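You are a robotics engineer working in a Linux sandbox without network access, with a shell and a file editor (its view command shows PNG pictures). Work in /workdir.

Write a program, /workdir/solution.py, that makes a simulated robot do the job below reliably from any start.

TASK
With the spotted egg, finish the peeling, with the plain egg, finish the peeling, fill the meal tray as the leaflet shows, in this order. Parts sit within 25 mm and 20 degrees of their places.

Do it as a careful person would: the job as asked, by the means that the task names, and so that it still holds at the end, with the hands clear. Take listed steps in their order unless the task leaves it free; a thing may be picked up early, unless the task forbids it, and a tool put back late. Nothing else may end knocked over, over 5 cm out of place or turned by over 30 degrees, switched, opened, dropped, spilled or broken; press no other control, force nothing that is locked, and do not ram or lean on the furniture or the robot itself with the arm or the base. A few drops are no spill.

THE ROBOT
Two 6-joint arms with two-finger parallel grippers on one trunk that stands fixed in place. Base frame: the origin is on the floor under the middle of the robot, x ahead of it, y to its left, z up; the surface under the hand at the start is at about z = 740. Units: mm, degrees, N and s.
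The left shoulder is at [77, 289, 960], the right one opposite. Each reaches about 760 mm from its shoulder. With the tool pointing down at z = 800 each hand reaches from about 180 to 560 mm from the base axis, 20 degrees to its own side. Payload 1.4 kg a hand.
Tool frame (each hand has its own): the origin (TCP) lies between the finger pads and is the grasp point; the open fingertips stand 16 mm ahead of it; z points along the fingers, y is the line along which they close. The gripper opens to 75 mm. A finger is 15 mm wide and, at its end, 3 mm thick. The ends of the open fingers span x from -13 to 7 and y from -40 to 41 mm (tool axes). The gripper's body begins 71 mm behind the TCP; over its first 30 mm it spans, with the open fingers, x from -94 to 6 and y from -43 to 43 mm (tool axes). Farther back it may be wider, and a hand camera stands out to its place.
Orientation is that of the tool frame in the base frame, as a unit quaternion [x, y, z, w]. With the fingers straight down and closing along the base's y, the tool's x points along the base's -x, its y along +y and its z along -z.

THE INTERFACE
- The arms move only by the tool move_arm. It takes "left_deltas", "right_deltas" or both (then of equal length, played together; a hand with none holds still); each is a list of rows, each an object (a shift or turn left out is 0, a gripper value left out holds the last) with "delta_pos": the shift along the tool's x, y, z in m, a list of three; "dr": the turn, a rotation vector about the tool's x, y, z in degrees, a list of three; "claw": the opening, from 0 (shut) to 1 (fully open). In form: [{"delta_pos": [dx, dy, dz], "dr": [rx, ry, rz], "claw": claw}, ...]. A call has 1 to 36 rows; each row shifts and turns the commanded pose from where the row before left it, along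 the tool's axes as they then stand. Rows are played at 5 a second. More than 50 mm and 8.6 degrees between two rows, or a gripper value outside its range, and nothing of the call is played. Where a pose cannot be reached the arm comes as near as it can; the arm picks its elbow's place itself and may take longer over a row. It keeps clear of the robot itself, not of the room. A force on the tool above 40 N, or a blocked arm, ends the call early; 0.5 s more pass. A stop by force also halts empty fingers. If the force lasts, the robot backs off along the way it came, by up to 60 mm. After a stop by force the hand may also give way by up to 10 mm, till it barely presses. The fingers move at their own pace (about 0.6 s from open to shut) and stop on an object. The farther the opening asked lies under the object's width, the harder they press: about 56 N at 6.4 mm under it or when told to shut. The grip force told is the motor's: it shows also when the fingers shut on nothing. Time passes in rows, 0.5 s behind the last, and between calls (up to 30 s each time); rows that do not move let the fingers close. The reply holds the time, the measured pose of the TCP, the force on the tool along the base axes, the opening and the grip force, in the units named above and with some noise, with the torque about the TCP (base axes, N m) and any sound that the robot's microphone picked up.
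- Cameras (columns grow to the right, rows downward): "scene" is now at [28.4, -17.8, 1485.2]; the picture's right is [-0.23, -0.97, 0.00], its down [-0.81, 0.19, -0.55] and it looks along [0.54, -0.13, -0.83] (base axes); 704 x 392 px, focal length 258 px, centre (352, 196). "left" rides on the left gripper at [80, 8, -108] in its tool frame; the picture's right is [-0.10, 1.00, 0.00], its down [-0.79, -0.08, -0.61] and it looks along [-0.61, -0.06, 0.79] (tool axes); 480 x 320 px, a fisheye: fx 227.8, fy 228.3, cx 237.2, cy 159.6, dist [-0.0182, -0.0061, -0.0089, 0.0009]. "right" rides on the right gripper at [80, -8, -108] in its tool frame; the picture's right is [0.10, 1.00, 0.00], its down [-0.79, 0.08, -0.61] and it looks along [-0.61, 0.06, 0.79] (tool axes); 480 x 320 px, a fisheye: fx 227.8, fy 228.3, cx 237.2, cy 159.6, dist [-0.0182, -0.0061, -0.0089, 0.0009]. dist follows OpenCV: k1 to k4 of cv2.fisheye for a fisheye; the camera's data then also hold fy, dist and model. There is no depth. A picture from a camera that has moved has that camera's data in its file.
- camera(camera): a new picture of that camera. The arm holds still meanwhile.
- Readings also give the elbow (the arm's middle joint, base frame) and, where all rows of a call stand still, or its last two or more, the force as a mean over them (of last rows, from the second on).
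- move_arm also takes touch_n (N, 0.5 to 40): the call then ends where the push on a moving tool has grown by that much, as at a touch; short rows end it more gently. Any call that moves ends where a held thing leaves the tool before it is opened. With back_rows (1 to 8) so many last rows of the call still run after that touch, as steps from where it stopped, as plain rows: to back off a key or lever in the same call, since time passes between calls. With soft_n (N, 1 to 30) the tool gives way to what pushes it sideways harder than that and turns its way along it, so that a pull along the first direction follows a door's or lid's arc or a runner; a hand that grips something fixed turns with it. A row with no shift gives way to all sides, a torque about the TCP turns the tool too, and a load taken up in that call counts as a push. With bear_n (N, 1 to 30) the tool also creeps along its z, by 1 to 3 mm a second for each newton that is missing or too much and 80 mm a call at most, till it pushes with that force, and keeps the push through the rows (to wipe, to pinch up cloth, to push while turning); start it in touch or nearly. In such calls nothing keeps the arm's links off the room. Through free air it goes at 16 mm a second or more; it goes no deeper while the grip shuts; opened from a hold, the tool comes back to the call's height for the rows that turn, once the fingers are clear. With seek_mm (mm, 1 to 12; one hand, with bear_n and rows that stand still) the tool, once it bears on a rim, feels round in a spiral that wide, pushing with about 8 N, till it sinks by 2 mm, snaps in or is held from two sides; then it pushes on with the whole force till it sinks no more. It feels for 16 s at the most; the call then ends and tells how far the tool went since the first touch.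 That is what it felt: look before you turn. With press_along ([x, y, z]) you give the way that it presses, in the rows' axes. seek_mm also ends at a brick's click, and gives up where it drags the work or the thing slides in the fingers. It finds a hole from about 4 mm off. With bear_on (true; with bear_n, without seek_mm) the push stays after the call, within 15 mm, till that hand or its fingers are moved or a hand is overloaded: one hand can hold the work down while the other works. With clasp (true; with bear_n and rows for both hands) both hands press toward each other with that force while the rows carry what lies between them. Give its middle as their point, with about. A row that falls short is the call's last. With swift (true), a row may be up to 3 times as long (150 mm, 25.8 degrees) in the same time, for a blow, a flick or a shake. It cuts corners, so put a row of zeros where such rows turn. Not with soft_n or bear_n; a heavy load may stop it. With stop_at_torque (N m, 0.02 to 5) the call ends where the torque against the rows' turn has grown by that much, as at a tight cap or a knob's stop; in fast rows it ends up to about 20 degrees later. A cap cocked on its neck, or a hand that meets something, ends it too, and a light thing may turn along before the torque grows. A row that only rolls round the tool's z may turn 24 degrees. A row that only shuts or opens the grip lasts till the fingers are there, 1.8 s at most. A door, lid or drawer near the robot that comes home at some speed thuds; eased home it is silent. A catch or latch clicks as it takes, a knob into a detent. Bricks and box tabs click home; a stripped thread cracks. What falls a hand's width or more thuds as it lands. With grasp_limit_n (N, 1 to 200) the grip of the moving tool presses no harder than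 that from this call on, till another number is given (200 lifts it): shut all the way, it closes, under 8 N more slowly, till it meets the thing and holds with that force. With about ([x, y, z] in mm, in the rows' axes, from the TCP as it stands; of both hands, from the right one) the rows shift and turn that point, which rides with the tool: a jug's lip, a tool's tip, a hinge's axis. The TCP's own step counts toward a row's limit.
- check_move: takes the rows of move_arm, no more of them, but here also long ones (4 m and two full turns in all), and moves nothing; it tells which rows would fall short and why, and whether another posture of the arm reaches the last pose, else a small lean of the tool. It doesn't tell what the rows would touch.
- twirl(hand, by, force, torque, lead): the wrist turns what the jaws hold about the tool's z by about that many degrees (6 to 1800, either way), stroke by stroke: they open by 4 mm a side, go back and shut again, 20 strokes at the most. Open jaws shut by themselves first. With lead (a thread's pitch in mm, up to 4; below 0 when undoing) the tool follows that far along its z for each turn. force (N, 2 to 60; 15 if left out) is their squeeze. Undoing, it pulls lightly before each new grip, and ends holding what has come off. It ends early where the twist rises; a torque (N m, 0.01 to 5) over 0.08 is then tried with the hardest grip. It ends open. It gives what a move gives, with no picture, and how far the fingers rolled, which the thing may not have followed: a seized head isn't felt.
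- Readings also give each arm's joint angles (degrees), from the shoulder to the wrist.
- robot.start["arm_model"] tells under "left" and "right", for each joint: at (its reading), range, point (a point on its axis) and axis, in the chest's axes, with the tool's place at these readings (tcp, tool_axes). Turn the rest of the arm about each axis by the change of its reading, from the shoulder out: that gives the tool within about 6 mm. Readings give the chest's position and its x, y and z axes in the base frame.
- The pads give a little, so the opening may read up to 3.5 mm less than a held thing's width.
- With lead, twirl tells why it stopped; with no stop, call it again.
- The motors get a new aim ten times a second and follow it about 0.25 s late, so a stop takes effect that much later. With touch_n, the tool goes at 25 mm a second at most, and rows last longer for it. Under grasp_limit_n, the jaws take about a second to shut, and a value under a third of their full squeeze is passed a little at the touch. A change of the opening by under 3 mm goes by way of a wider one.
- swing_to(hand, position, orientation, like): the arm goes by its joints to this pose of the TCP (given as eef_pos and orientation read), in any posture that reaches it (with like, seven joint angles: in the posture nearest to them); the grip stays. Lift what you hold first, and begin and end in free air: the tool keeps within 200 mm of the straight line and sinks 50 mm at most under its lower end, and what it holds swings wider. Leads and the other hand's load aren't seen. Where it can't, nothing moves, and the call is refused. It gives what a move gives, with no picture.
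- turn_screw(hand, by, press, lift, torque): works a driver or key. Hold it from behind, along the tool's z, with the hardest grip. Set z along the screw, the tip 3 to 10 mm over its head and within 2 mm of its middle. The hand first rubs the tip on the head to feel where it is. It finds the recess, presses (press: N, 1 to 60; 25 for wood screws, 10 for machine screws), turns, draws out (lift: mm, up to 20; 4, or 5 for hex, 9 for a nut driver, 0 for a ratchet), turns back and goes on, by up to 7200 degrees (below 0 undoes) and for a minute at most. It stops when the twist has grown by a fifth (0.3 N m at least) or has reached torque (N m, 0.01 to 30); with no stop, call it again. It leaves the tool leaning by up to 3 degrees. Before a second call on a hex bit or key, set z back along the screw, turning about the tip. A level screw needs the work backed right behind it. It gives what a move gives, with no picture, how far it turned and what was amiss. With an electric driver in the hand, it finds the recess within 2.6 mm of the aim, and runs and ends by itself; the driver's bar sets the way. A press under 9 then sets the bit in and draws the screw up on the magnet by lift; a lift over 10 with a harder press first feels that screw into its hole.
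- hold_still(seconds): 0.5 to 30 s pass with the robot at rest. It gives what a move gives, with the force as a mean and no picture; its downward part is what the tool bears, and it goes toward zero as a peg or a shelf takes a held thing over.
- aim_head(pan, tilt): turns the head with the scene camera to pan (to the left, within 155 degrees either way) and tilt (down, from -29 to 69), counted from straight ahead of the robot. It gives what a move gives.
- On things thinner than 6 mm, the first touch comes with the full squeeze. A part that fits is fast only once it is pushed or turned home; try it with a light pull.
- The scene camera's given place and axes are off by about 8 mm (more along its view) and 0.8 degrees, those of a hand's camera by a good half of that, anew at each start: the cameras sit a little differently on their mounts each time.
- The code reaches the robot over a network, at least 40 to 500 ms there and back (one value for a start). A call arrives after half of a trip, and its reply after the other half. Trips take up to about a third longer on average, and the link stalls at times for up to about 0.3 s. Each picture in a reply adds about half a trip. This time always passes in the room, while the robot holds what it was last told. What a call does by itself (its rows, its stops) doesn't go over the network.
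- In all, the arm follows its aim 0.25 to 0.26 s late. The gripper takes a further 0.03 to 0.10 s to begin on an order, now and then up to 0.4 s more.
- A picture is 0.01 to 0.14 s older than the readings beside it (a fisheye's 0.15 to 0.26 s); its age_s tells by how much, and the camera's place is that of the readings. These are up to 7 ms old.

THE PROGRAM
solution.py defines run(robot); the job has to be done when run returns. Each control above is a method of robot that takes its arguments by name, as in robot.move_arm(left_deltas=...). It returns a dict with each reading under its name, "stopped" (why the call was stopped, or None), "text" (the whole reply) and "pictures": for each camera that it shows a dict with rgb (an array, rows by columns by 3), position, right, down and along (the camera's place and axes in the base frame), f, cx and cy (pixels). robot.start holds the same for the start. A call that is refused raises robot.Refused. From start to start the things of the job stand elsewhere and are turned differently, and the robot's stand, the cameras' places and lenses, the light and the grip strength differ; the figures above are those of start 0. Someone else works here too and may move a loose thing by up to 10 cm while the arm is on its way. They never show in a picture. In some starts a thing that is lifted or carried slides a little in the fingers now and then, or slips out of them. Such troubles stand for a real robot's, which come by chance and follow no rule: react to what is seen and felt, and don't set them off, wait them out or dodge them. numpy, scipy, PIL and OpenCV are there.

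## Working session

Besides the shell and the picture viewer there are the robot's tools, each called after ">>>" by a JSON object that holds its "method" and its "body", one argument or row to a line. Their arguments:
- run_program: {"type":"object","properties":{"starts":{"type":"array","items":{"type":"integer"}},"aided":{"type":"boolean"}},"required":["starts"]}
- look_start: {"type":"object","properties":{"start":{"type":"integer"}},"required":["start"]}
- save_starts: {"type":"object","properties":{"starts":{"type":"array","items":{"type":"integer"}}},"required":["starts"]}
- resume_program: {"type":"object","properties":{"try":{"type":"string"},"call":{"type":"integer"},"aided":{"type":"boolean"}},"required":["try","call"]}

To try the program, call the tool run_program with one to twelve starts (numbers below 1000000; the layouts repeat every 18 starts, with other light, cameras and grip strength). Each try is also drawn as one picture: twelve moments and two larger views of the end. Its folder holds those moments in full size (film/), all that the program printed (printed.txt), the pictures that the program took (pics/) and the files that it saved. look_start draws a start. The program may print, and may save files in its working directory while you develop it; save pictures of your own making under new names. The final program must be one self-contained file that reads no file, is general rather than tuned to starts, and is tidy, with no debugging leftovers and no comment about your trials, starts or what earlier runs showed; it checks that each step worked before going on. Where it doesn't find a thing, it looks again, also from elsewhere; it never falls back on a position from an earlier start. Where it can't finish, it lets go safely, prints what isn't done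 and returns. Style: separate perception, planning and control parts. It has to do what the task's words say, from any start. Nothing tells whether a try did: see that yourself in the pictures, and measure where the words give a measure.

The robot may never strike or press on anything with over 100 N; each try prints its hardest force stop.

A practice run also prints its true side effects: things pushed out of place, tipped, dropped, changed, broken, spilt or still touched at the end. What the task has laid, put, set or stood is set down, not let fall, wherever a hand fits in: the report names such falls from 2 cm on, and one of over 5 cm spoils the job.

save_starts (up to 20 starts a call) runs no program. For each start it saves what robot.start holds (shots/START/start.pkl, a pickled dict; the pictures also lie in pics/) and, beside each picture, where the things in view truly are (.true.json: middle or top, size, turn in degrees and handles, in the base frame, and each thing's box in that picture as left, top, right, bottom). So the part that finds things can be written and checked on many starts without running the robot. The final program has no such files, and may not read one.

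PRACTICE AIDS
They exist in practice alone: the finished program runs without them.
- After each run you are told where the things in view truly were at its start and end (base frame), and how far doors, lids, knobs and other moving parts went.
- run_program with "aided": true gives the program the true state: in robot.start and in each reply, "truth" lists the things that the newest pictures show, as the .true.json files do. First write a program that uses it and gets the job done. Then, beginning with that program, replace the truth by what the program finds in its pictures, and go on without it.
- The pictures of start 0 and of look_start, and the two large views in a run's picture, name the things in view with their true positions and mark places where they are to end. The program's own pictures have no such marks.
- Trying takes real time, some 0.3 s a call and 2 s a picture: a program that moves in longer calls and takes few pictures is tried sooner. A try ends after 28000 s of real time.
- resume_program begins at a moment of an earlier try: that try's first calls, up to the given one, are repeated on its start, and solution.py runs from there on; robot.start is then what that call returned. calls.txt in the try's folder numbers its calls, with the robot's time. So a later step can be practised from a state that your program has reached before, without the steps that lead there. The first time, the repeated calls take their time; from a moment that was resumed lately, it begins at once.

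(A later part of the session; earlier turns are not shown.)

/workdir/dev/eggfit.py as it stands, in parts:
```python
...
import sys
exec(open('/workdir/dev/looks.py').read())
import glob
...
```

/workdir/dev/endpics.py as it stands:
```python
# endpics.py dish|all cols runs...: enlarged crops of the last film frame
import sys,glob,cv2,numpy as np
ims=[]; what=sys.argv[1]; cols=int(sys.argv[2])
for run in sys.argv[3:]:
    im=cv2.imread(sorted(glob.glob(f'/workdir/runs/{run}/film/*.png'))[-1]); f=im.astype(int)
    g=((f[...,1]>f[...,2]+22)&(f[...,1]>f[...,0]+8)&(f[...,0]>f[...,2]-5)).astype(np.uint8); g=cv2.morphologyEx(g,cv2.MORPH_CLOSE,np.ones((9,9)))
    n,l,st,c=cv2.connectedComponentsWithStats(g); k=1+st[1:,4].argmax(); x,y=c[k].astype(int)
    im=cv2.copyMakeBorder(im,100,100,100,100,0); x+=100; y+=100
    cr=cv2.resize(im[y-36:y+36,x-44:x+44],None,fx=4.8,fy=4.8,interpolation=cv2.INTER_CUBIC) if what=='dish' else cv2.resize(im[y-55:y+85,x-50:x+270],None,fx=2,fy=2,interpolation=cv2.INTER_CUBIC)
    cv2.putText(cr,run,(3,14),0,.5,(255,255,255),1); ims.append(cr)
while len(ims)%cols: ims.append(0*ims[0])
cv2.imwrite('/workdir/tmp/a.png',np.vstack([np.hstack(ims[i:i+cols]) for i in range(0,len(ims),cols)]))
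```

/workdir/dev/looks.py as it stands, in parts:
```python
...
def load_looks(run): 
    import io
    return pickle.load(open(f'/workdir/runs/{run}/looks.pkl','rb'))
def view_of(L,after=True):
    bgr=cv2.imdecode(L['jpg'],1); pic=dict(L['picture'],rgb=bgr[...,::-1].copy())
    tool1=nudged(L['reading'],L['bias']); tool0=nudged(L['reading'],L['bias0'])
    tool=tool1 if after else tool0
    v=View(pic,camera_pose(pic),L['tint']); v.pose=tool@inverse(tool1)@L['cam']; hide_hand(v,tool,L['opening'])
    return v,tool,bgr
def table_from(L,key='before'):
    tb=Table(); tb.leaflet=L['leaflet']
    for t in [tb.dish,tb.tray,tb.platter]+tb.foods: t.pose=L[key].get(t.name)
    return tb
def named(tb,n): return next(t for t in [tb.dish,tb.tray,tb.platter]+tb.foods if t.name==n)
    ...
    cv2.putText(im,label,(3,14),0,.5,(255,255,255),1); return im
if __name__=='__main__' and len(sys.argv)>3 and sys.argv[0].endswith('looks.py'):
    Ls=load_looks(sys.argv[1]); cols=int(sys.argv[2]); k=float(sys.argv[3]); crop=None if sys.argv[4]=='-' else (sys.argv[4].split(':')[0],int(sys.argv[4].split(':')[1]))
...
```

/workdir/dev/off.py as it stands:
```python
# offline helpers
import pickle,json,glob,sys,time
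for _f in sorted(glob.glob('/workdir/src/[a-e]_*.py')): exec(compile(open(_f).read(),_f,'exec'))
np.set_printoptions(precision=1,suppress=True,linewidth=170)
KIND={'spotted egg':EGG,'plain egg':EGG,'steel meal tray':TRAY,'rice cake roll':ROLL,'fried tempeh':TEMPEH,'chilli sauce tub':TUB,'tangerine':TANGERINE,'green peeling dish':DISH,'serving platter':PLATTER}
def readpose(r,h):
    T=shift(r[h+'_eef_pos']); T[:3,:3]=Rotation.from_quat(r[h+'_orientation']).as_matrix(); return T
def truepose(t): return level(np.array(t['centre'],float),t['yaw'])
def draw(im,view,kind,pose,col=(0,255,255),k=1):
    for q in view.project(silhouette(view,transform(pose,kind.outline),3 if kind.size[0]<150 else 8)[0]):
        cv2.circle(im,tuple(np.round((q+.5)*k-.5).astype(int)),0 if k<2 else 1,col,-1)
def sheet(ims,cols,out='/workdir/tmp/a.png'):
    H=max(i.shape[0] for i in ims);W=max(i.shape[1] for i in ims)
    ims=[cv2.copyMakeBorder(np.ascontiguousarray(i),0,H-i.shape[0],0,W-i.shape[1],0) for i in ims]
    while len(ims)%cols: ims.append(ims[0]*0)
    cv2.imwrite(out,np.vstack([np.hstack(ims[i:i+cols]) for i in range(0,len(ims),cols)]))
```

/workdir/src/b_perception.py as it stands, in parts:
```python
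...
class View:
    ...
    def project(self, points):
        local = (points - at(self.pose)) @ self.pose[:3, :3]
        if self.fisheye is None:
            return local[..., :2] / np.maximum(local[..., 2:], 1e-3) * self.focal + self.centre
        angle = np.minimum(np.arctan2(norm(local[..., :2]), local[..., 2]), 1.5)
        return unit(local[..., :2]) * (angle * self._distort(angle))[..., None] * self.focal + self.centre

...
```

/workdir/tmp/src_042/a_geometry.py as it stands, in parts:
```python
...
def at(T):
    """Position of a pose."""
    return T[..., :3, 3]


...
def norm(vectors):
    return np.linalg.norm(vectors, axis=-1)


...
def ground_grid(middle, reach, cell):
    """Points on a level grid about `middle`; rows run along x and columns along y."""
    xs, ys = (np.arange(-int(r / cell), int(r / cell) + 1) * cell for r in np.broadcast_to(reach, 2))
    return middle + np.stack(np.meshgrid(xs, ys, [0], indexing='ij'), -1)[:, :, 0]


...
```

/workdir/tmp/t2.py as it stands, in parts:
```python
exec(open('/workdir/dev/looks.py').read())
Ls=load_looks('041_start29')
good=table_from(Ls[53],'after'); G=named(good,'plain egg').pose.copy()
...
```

```bash
cd /workdir && for r in 30 40 29; do echo == $r; grep -vE "area|plan cpu" runs/041_start$r/trace.txt | grep -B6 -A6 -E "grip 2 " | sed 's/bias \[[^]]*\] //' | cut -c1-190; done
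```

```text
== 30
 84 t132 let go 58.7
 86 t132 look#12 l[504, 325, 826](r444 c-77 l-15 t1) by [-0.6  0.2 -0.2] dish(-2,0,0;-1) spot(-1,0,-1;-3)~27 cpu0.7
 86 t132 RUB spotted egg [0. 0. 1.] up [0.4 3.1 9.5]
 89 t136 look#13 l[497, 329, 819](r438 c-77 l-2 t0) by [ 0.6  0.2 -0.4] dish(-0,3,0;-1) spot(-1,0,-1;-10)~26 plai(-1,1,0;5)~-25 cpu0.8
 93 t140 look#14 l[500, 329, 801](r441 c-85 l-1 t1) by [ 0.6 -0.3 -0.3] dish(0,2,0;-1) spot(-1,-1,-1;-16)~25 cpu0.4
 96 t144 down l[502, 328, 777](r442 c-85 l-2 t0) miss [ 2.7 -0.3 -1.2 -0.   0.2 -0.3]
101 t150 grip 2 l[499, 328, 779](r440 c-84 l-2 t0) opening 43.9 force 4.5
108 t157 pressed 13.2 l[500, 329, 766](r440 c-84 l-1 t2) opening 43.8
112 t167 grip 2 l[500, 328, 781](r441 c-85 l-1 t0) opening 47.2 force 6.1
119 t175 pressed 15.8 l[500, 329, 766](r440 c-85 l-1 t2) opening 44.8
122 t180 let go 60.3
124 t181 look#15 l[496, 329, 822](r436 c-85 l-2 t2) by [-0.7  0.1  0.1] dish(0,1,0;-2) spot(3,-1,-1;12)~14 plai(-0,-1,0;6)~-25 cpu1.1
124 t181 RUB spotted egg [ 0.   0.  -0.2] up [-0.3  2.3  9.7]
124 t181 PEELED spotted egg True
127 t190 look#16 l[529, 250, 826](r471 c20 l0 t-11) by [0.1 0.  0.8] dish(-1,-1,0;-1) plai(-1,-1,0;4)~-24 spot(0,1,-1;2)~5 cpu0.8
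--
207 t320 let go 58.6
209 t320 look#29 l[505, 240, 827](r449 c-96 l-20 t7) by [-0.1  0.  -0.1] dish(1,-3,0;-2) plai(1,-1,-1;-2)~3 spot(3,-2,-1;-1)~5 cpu0.8
209 t320 RUB plain egg [0. 0. 1.] up [ 0.4 -1.1  9.9]
213 t332 look#30 l[514, 237, 826](r458 c83 l-2 t0) by [-0.3 -0.6  0.1] dish(1,-6,0;-2) plai(-0,-4,-1;-2)~3 spot(3,-5,-1;-2)~6 cpu0.8
217 t337 look#31 l[511, 236, 794](r455 c84 l-2 t0) by [ 0.3 -0.1  0. ] dish(0,-6,0;-2) plai(-1,-5,-1;-2)~2 cpu0.5
219 t340 down l[511, 234, 778](r456 c84 l-2 t0) miss [ 0.6  0.7 -0.3 -0.3 -0.2  0.2]
221 t343 grip 2 l[511, 234, 777](r455 c84 l-1 t0) opening 43.2 force 5.9
227 t352 pressed 17.7 l[514, 232, 760](r458 c85 l-2 t-2) opening 46.8
230 t357 let go 62.3
232 t357 look#32 l[510, 231, 813](r455 c85 l-2 t-1) by [-0.6 -0.1  0.1] dish(1,-6,0;-2) plai(0,-4,0;-0)~-23 spot(2,-1,-1;-1)~16 cpu1.2
232 t357 RUB plain egg [0 0 0] up [ 0.3 -3.4  9.4]
232 t357 PEELED plain egg True
235 t365 look#33 l[522, 35, 865](r532 c0 l24 t1) by [-1.6  0.8 -0.2] tray(-2,-5,0;-2) cpu0.6
== 40
110 t161 let go 58.7
112 t162 look#15 l[509, 329, 827](r450 c-89 l-16 t-3) by [-0.7  0.1  0.1] dish(-3,5,0;2) spot(-3,3,0;3)~-24 cpu0.7
112 t162 RUB spotted egg [0. 0. 1.] up [-0.3 -3.7  9.3]
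115 t165 look#16 l[510, 334, 820](r451 c-91 l-2 t0) by [ 0.9  0.1 -0.3] dish(-1,6,0;2) spot(-1,3,0;2)~-24 plai(1,5,0;4)~-23 cpu0.7
119 t170 look#17 l[511, 334, 796](r452 c-92 l-1 t0) by [ 0.4 -0.1 -0.1] dish(-1,5,0;2) spot(-1,2,0;3)~-24 cpu0.5
120 t172 down l[513, 334, 782](r454 c-91 l-1 t0) miss [ 0.5  0.5  4.2 -0.1 -0.3 -0.2]
123 t176 grip 2 l[512, 334, 776](r453 c-91 l-1 t0) opening 43.3 force 5.9
130 t185 pressed 16.6 l[513, 335, 760](r454 c-91 l-2 t0) opening 44.7
135 t192 grip 2 l[512, 334, 780](r453 c-91 l-1 t0) opening 44.6 force 5.6
144 t203 pressed 16.4 l[516, 334, 765](r457 c-91 l-2 t2) opening 44.6
147 t208 let go 60.1
149 t208 look#18 l[511, 336, 823](r452 c-92 l-2 t2) by [-0.4 -0.   0. ] dish(0,5,0;1) spot(-0,4,-2;-3)~22 plai(1,4,0;4)~-23 cpu0.8
149 t208 RUB spotted egg [ 0.   0.  -0.3] up [0.8 0.8 9.9]
149 t208 PEELED spotted egg True
152 t217 look#19 l[535, 258, 830](r476 c16 l2 t-11) by [-0.8  0.4  0.2] dish(-2,1,0;1) plai(-0,1,0;2)~-23 spot(-1,1,-2;2)~18 cpu0.8
--
242 t354 let go 58.3
244 t355 look#32 l[515, 240, 832](r459 c-101 l-22 t-7) by [-0.6  0.1  0.2] dish(-4,6,0;1) plai(-3,5,0;6)~-25 spot(-6,6,-2;3)~4 cpu0.7
244 t355 RUB plain egg [0. 0. 1.] up [-0.1 -3.7  9.3]
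248 t367 look#33 l[514, 239, 824](r457 c81 l-6 t0) by [-1.1 -0.  -0. ] dish(-0,-0,0;1) plai(1,-0,0;5)~-25 cpu0.3
252 t371 look#34 l[517, 233, 796](r461 c81 l-6 t0) by [ 0.7 -0.1  0.1] dish(-0,-2,0;1) plai(1,-2,0;4)~-25 cpu0.4
254 t374 down l[517, 232, 778](r461 c81 l-6 t0) miss [ 0.8  0.1 -0.2 -0.1  0.2  0.3]
256 t378 grip 2 l[515, 232, 774](r459 c81 l-6 t0) opening 43.2 force 6.4
262 t386 pressed 14.5 l[516, 231, 760](r460 c81 l-5 t0) opening 43.9
267 t396 grip 2 l[516, 232, 780](r460 c81 l-5 t0) opening 45.5 force 5.2
275 t405 pressed 16.2 l[514, 232, 764](r459 c81 l-5 t0) opening 45.0
278 t410 let go 60.5
280 t411 look#35 l[515, 233, 827](r459 c81 l-5 t0) by [-0.5 -0.2 -0. ] dish(-1,-2,0;1) plai(-0,-2,-1;2)~-15 cpu0.4
280 t411 RUB plain egg [ 0.   0.  -0.2] up [ 0.4 -2.8  9.6]
280 t411 PEELED plain egg True
283 t417 look#36 l[516, 7, 861](r542 c0 l24 t0) by [-0.8  0.5 -0.2] tray(-2,5,0;0) cpu0.6
== 29
137 t216 let go 58.3
139 t217 look#19 l[517, 321, 826](r457 c111 l-19 t12) by [-0.2 -0.3  0.9] dish(-3,1,0;-0) spot(-3,2,0;0)~-23 plai(-3,1,0;3)~-24 cpu0.7
139 t217 RUB spotted egg [0. 0. 1.] up [ 0.2 -3.2  9.5]
142 t220 look#20 l[502, 309, 818](r442 c114 l-2 t0) by [ 0.6 -0.   0.3] dish(-0,-3,0;-1) spot(0,-2,0;0)~-23 plai(-1,-3,0;2)~-23 cpu0.7
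146 t225 look#21 l[507, 305, 800](r447 c115 l-2 t0) by [ 0.8 -0.   0.1] dish(-1,-3,0;-1) spot(-1,-0,0;1)~-23 plai(-1,-3,0;2)~-23 cpu0.7
149 t230 down l[508, 306, 779](r448 c115 l-2 t0) miss [ 2.7  0.2  1.3 -0.1 -0.2 -0.3]
154 t236 grip 2 l[505, 307, 777](r445 c115 l-1 t0) opening 43.0 force 2.9
161 t244 pressed 17.3 l[505, 306, 761](r445 c115 l-3 t0) opening 44.7
166 t255 grip 2 l[506, 307, 780](r445 c115 l-2 t0) opening 47.1 force 1.5
174 t266 pressed 19.2 l[507, 305, 762](r446 c115 l-3 t-1) opening 41.6
177 t271 let go 57.1
179 t272 look#22 l[506, 304, 821](r446 c116 l-3 t-1) by [-1.2 -0.  -0. ] dish(-0,-2,0;-1) spot(1,-1,-2;7)~-24 plai(-1,-1,0;1)~-23 cpu1.0
179 t272 RUB spotted egg [ 0.   0.  -0.5] up [ 0.8 -6.1  7.9]
179 t272 PEELED spotted egg True
182 t281 look#23 l[533, 243, 828](r476 c16 l2 t-5) by [-0.5  0.6  0.5] dish(-2,-3,0;-1) plai(-1,-3,0;1)~-23 spot(0,-3,-2;5)~-24 cpu0.7
--
281 t441 let go 58.5
283 t442 look#37 l[492, 231, 831](r437 c-76 l-22 t1) by [-0.  0.  0.] dish(-2,-5,0;-1) plai(-3,-5,0;-0)~21 spot(-3,-5,-2;3)~-23 cpu0.8
283 t442 RUB plain egg [0. 0. 1.] up [-0.3  0.8 10. ]
286 t445 look#38 l[492, 234, 820](r437 c-75 l-14 t0) by [ 1.2 -0.   0.1] dish(-1,-3,0;-0) plai(-1,-3,0;-0)~21 spot(-1,-3,-2;4)~-24 cpu0.7
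290 t449 look#39 l[494, 237, 798](r438 c-75 l-13 t0) by [ 0.6  0.  -0.2] dish(-1,-2,0;-0) plai(-1,-2,0;0)~21 spot(-2,-2,-2;3)~-25 cpu0.7
291 t452 down l[492, 237, 781](r436 c-75 l-13 t0) miss [-1.3  0.2  2.  -0.2 -0.1  0. ]
295 t456 grip 2 l[494, 238, 777](r438 c-75 l-14 t0) opening 43.0 force 4.5
302 t466 pressed 18.2 l[493, 242, 761](r436 c-76 l-15 t1) opening 45.7
307 t477 grip 2 l[495, 236, 782](r439 c-75 l-13 t0) opening 43.8 force 3.7
316 t487 pressed 16.2 l[493, 242, 768](r437 c-76 l-15 t2) opening 44.3
319 t492 let go 53.8
321 t493 look#40 l[494, 242, 827](r438 c-76 l-15 t1) by [-0.4  0.   0.4] dish(-1,-2,0;-0) plai(-1,-3,0;11)~-23 spot(-1,-3,-1;-5)~-23 cpu0.7
321 t493 RUB plain egg [ 0.   0.  -0.4] up [ 0.1 -3.3  9.4]
321 t493 PEELED plain egg True
325 t505 look#41 r[490, -43, 878](r500 c0 l17 t0) by [ 3.1  0.6 -2.7] tray(-1,-4,0;4) cpu0.8
```

```bash
cd /workdir && cat > tmp/t4.py <<'EOF'
exec(open('/workdir/dev/looks.py').read().split("if __name__")[0])
ims=[]
for run,ids in (('041_start30',(13,15,16,32)),('041_start40',(16,18,19,35)),('041_start29',(22,38,40,46))):
    Ls=load_looks(run)
    for i in ids:
        L=Ls[i]; v,tool,bgr=view_of(L); tb=table_from(L,'after')
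        g=ground_grid(at(tb.dish.pose)-5*Z,(110,115),.72)[::-1,::-1]; p=v.project(g).astype(np.float32)
        im=cv2.remap(bgr,p[...,0],p[...,1],cv2.INTER_CUBIC); cv2.putText(im,'%s:%d'%(run,i),(2,12),0,.45,(255,255,255),1); ims.append(im)
sheet(ims,4)
EOF
python tmp/t4.py
```

```text
(no output)
```

View /workdir/tmp/a.png

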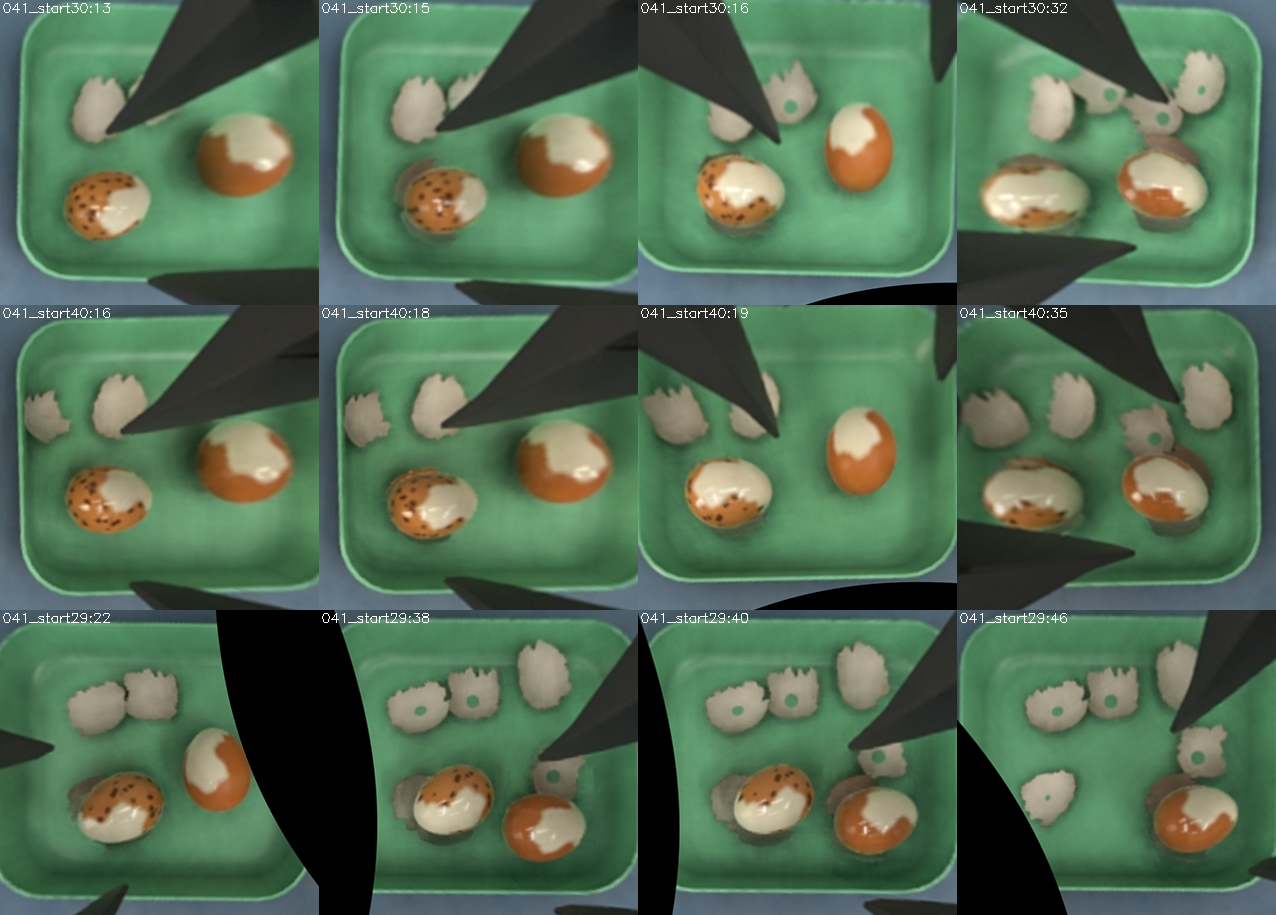

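```bash
cd /workdir && for r in 30 40 29; do echo == $r; grep -vE "area|plan cpu0.0" runs/041_start$r/trace.txt | awk '/PEELED plain/{f=1} f{print} /SERVED spotted/{f=0}' | sed 's/bias \[[^]]*\] //' | cut -c1-190; done; for r in $(cd runs; ls -d 041_*); do echo $r $(awk '/PEELED plain/{f=1} f&&/grip 8/{print $(NF-2)}' runs/$r/trace.txt); done
```

```text
== 30
232 t357 PEELED plain egg True
235 t365 look#33 l[522, 35, 865](r532 c0 l24 t1) by [-1.6  0.8 -0.2] tray(-2,-5,0;-2) cpu0.6
235 t365 plan cpu10.7 17.0 l[500, 322, 774](r440 c-67 l23 t0) -> l[659, -54, 771](r695 c-42 l42 t31) gap9
238 t380 look#34 l[501, 322, 829](r441 c-67 l22 t0) by [ 0.8  0.6 -0.6] dish(-1,5,0;-2) spot(2,2,-1;-2)~21 plai(-1,4,0;3)~-23 cpu0.7
242 t394 look#35 l[499, 328, 807](r440 c-69 l35 t0) by [ 2.  -0.7  0.6] dish(-1,4,0;-1) spot(4,-6,-1;-2)~20 plai(1,-0,0;2)~-23 cpu0.7
245 t398 down l[504, 319, 773](r443 c-67 l35 t0) miss [ 2.4  0.2  0.5  0.2 -0.6  0.1]
248 t406 grip 8 l[500, 318, 771](r440 c-67 l34 t0) opening 45.3 force 7.2
252 t416 look#36 l[659, -50, 815](r693 c-49 l41 t29) by [-2.9  0.7 -0. ] tray(3,-2,0;-2) held spot(2,-9,-1;-4)~16 [ 0.4 -0.6 -0.6 -0.4  1.3 -4.3] cpu0.6
258 t426 let go 50.8
260 t427 look#37 l[624, -51, 833](r664 c-57 l32 t38) by [-0.6  0.  -0.1] tray(3,-3,0;-2) spot(3,-9,-0;-9)~28 cpu0.8
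260 t427 SERVED spotted egg [ 5.  -0.3 -0.8]
== 40
280 t411 PEELED plain egg True
283 t417 look#36 l[516, 7, 861](r542 c0 l24 t0) by [-0.8  0.5 -0.2] tray(-2,5,0;0) cpu0.6
283 t417 plan cpu6.1 9.2 l[511, 322, 775](r451 c95 l-1 t0) -> l[461, 27, 775](r484 c-48 l3 t4) gap9
286 t431 look#37 l[511, 322, 827](r451 c95 l0 t0) by [0.  0.2 0.4] dish(1,0,0;1) spot(1,1,-2;2)~2 plai(2,1,-1;1)~-15 cpu0.8
290 t440 look#38 l[515, 326, 810](r455 c94 l0 t0) by [ 0.7 -0.   0. ] dish(2,0,0;1) spot(2,1,-2;1)~2 cpu0.4
291 t442 down l[514, 326, 775](r454 c94 l-1 t0) miss [-0.2  1.  -0.5 -0.1 -0.   0.3]
293 t446 grip 8 l[512, 325, 772](r453 c94 l-1 t0) opening 44.3 force 11.5
298 t461 look#39 l[462, 27, 827](r486 c-48 l2 t4) by [-0.3  0.1 -0.3] tray(-2,8,0;1) held spot(0,4,-3;-6)~4 [ 0.2  0.1  1.3  1.9 -1.9  3.4] cpu0.7
304 t471 let go 49.2
306 t472 look#40 l[457, 33, 829](r478 c-43 l-1 t6) by [-0.5  0.1 -0.1] tray(-2,9,0;1) spot(-2,5,-0;2)~4 cpu0.8
306 t472 SERVED spotted egg [-3.4  7.5  8.1]
== 29
321 t493 PEELED plain egg True
325 t505 look#41 r[490, -43, 878](r500 c0 l17 t0) by [ 3.1  0.6 -2.7] tray(-1,-4,0;4) cpu0.8
325 t505 plan cpu3.1 6.8 l[509, 299, 774](r448 c-67 l23 t0) -> l[435, 24, 773](r465 c-45 l27 t-25) gap9
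329 t521 look#42 l[510, 300, 830](r449 c-66 l22 t0) by [ 2.6  0.7 -0.2] dish(1,2,0;-1) spot(-0,0,-1;-6)~-23 plai(4,4,0;89)~4 cpu0.9
333 t528 look#43 l[510, 301, 801](r449 c-68 l22 t0) by [-0.6  0.3 -0.1] dish(1,4,0;-1) spot(-0,2,-1;-6)~-24 cpu0.7
335 t532 down l[511, 304, 776](r451 c-68 l23 t0) miss [ 1.1  0.7  2.6 -0.1 -0.1  0. ]
339 t537 grip 8 l[509, 304, 773](r449 c-68 l23 t0) opening 43.7 force 11.1
343 t545 look#44 l[438, 26, 819](r466 c-45 l25 t-25) by [-0.5  0.3 -0.2] tray(-5,-8,0;-1) held spot(-3,-9,-3;-4)~1 same cpu0.7
351 t558 let go 49.2
353 t558 look#45 l[449, 28, 831](r474 c-52 l26 t-13) by [-0.2  0.   0.1] tray(-2,-6,0;-0) spot(-1,-10,-0;0)~-3 cpu1.8
353 t558 SERVED spotted egg [ 3.9 -2.9  0.5]
041_start28 43.9 55.6
041_start29 43.7 43.7 45.4 43.1
041_start30 45.3 55.6
041_start33 55.0 55.8
041_start34 54.2 54.1
041_start36 56.0 43.3
041_start37 54.6 56.2
041_start38 44.7 53.7
041_start39 55.5 55.8
041_start40 44.3 43.3
041_start41 54.0 54.0
041_start89 54.4 44.3 54.0 43.6 43.9
```

```bash
cd /workdir && cat > tmp/t5.py <<'EOF'
exec(open('/workdir/dev/looks.py').read().split("if __name__")[0])
ims=[]
for run,ids in (('041_start30',(35,36,37,-7)),('041_start40',(38,39,40,-6)),('041_start29',(43,44,45,-6))):
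    Ls=load_looks(run)
    for i in ids:
        L=Ls[i]; v,tool,bgr=view_of(L); tb=table_from(L,'after')
        c=v.project(at(named(tb,'spotted egg').pose)); h=int(50*228/norm(at(v.pose)-at(named(tb,'spotted egg').pose)))
        im=cv2.copyMakeBorder(bgr,200,200,200,200,0); x,y=(c+200).astype(int); im=cv2.resize(im[y-h:y+h,x-h:x+h],(315,315),interpolation=cv2.INTER_CUBIC)
        cv2.putText(im,'%s:%d'%(run,i),(2,12),0,.45,(255,255,255),1); ims.append(im)
sheet(ims,4)
EOF
python tmp/t5.py
```

```text
(no output)
```

View /workdir/tmp/a.png

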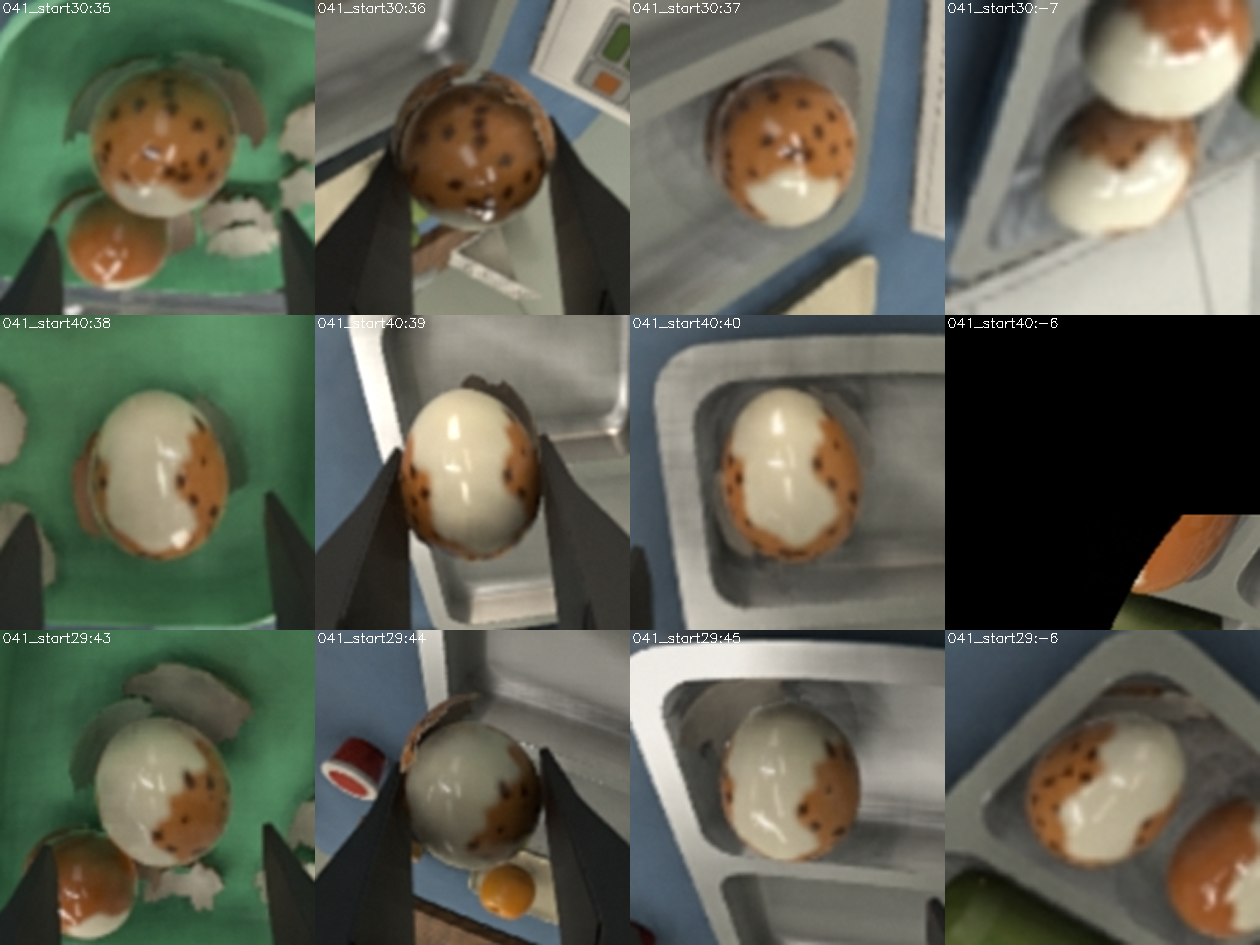

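```bash
cd /workdir && for r in $(cd runs; ls -d 0[23]*); do if grep -q "PEELED plain egg True" runs/$r/trace.txt 2>/dev/null && grep -q "SERVED plain" runs/$r/trace.txt; then echo $r $(awk '/PEELED plain/{f=1} f&&/grip 8/{print $(NF-2)}' runs/$r/trace.txt); fi; done; sed -n '/^def note_litter/,/^def mount_error/p' src/b_perception.py
```

```text
023_start0 44.0 55.1 42.4 43.5
023_start13 54.1 43.7 54.0
023_start14 53.9 56.1 53.8
023_start8 55.6 44.6
028_start20 43.6 44.8 53.5 49.7 55.8
028_start21 55.7 55.0
028_start22 53.4 53.6 55.4 50.9 51.3 49.1
028_start23 53.7 54.0
029_start24 54.4 51.7
029_start25 56.1 44.6
029_start26 43.0 44.0
029_start27 43.2 55.0
def note_litter(view, table):
    """Update the map of loose shell wherever the picture shows the dish's floor."""
    view = copy(view)
    for egg in table.eggs:
        view.hide(transform(egg.pose, 1.12 * EGG.outline))
    points = transform(table.dish.pose, DISH_FLOOR)
    pixels = view.project(points)
    at_rim = view.along_to_plane(unit(points - at(view.pose)), TABLE_Z + DISH.size[2])
    visible = (sample(view.seen, pixels) > 0.99) & (hollow_distance(DISH, transform(inverse(table.dish.pose), at_rim)) < -5)
    shell = (visible * (sample(view.red > -0.25, pixels) > 0.9)).astype(np.uint8)
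    table.litter = np.where(visible, cv2.morphologyEx(shell, cv2.MORPH_OPEN, np.ones((3, 3))), table.litter)


def litter_at(table, points, radius):
    """Area (mm²) of the loose shell within a radius of each point, seen from above."""
    disc = norm(ground_grid(np.zeros(3), radius, FLOOR_CELL)) <= radius
    cells = (transform(inverse(table.dish.pose), points) - DISH_FLOOR[0, 0]) / FLOOR_CELL
    return sample(correlate(table.litter, disc), cells[..., 1::-1]) * FLOOR_CELL ** 2


# ---------------------------------------------------------------- the hand in its own camera

# Corners of an open finger's silhouette near its tip (tool frame): apex, inner edge, outer edge.
FINGER_EDGES = np.array([[10.7, 36.25, 20.0], [-11.0, 37.0, 4.0], [5.0, 46.9, -11.1]])


def mount_error(view, tool):
```

```bash
cd /workdir && python dev/endpics.py dish 3 023_start0 023_start13 023_start14 023_start8 028_start20 028_start21 028_start22 028_start23 029_start24 029_start25 029_start26 029_start27
```

```text
(no output)
```

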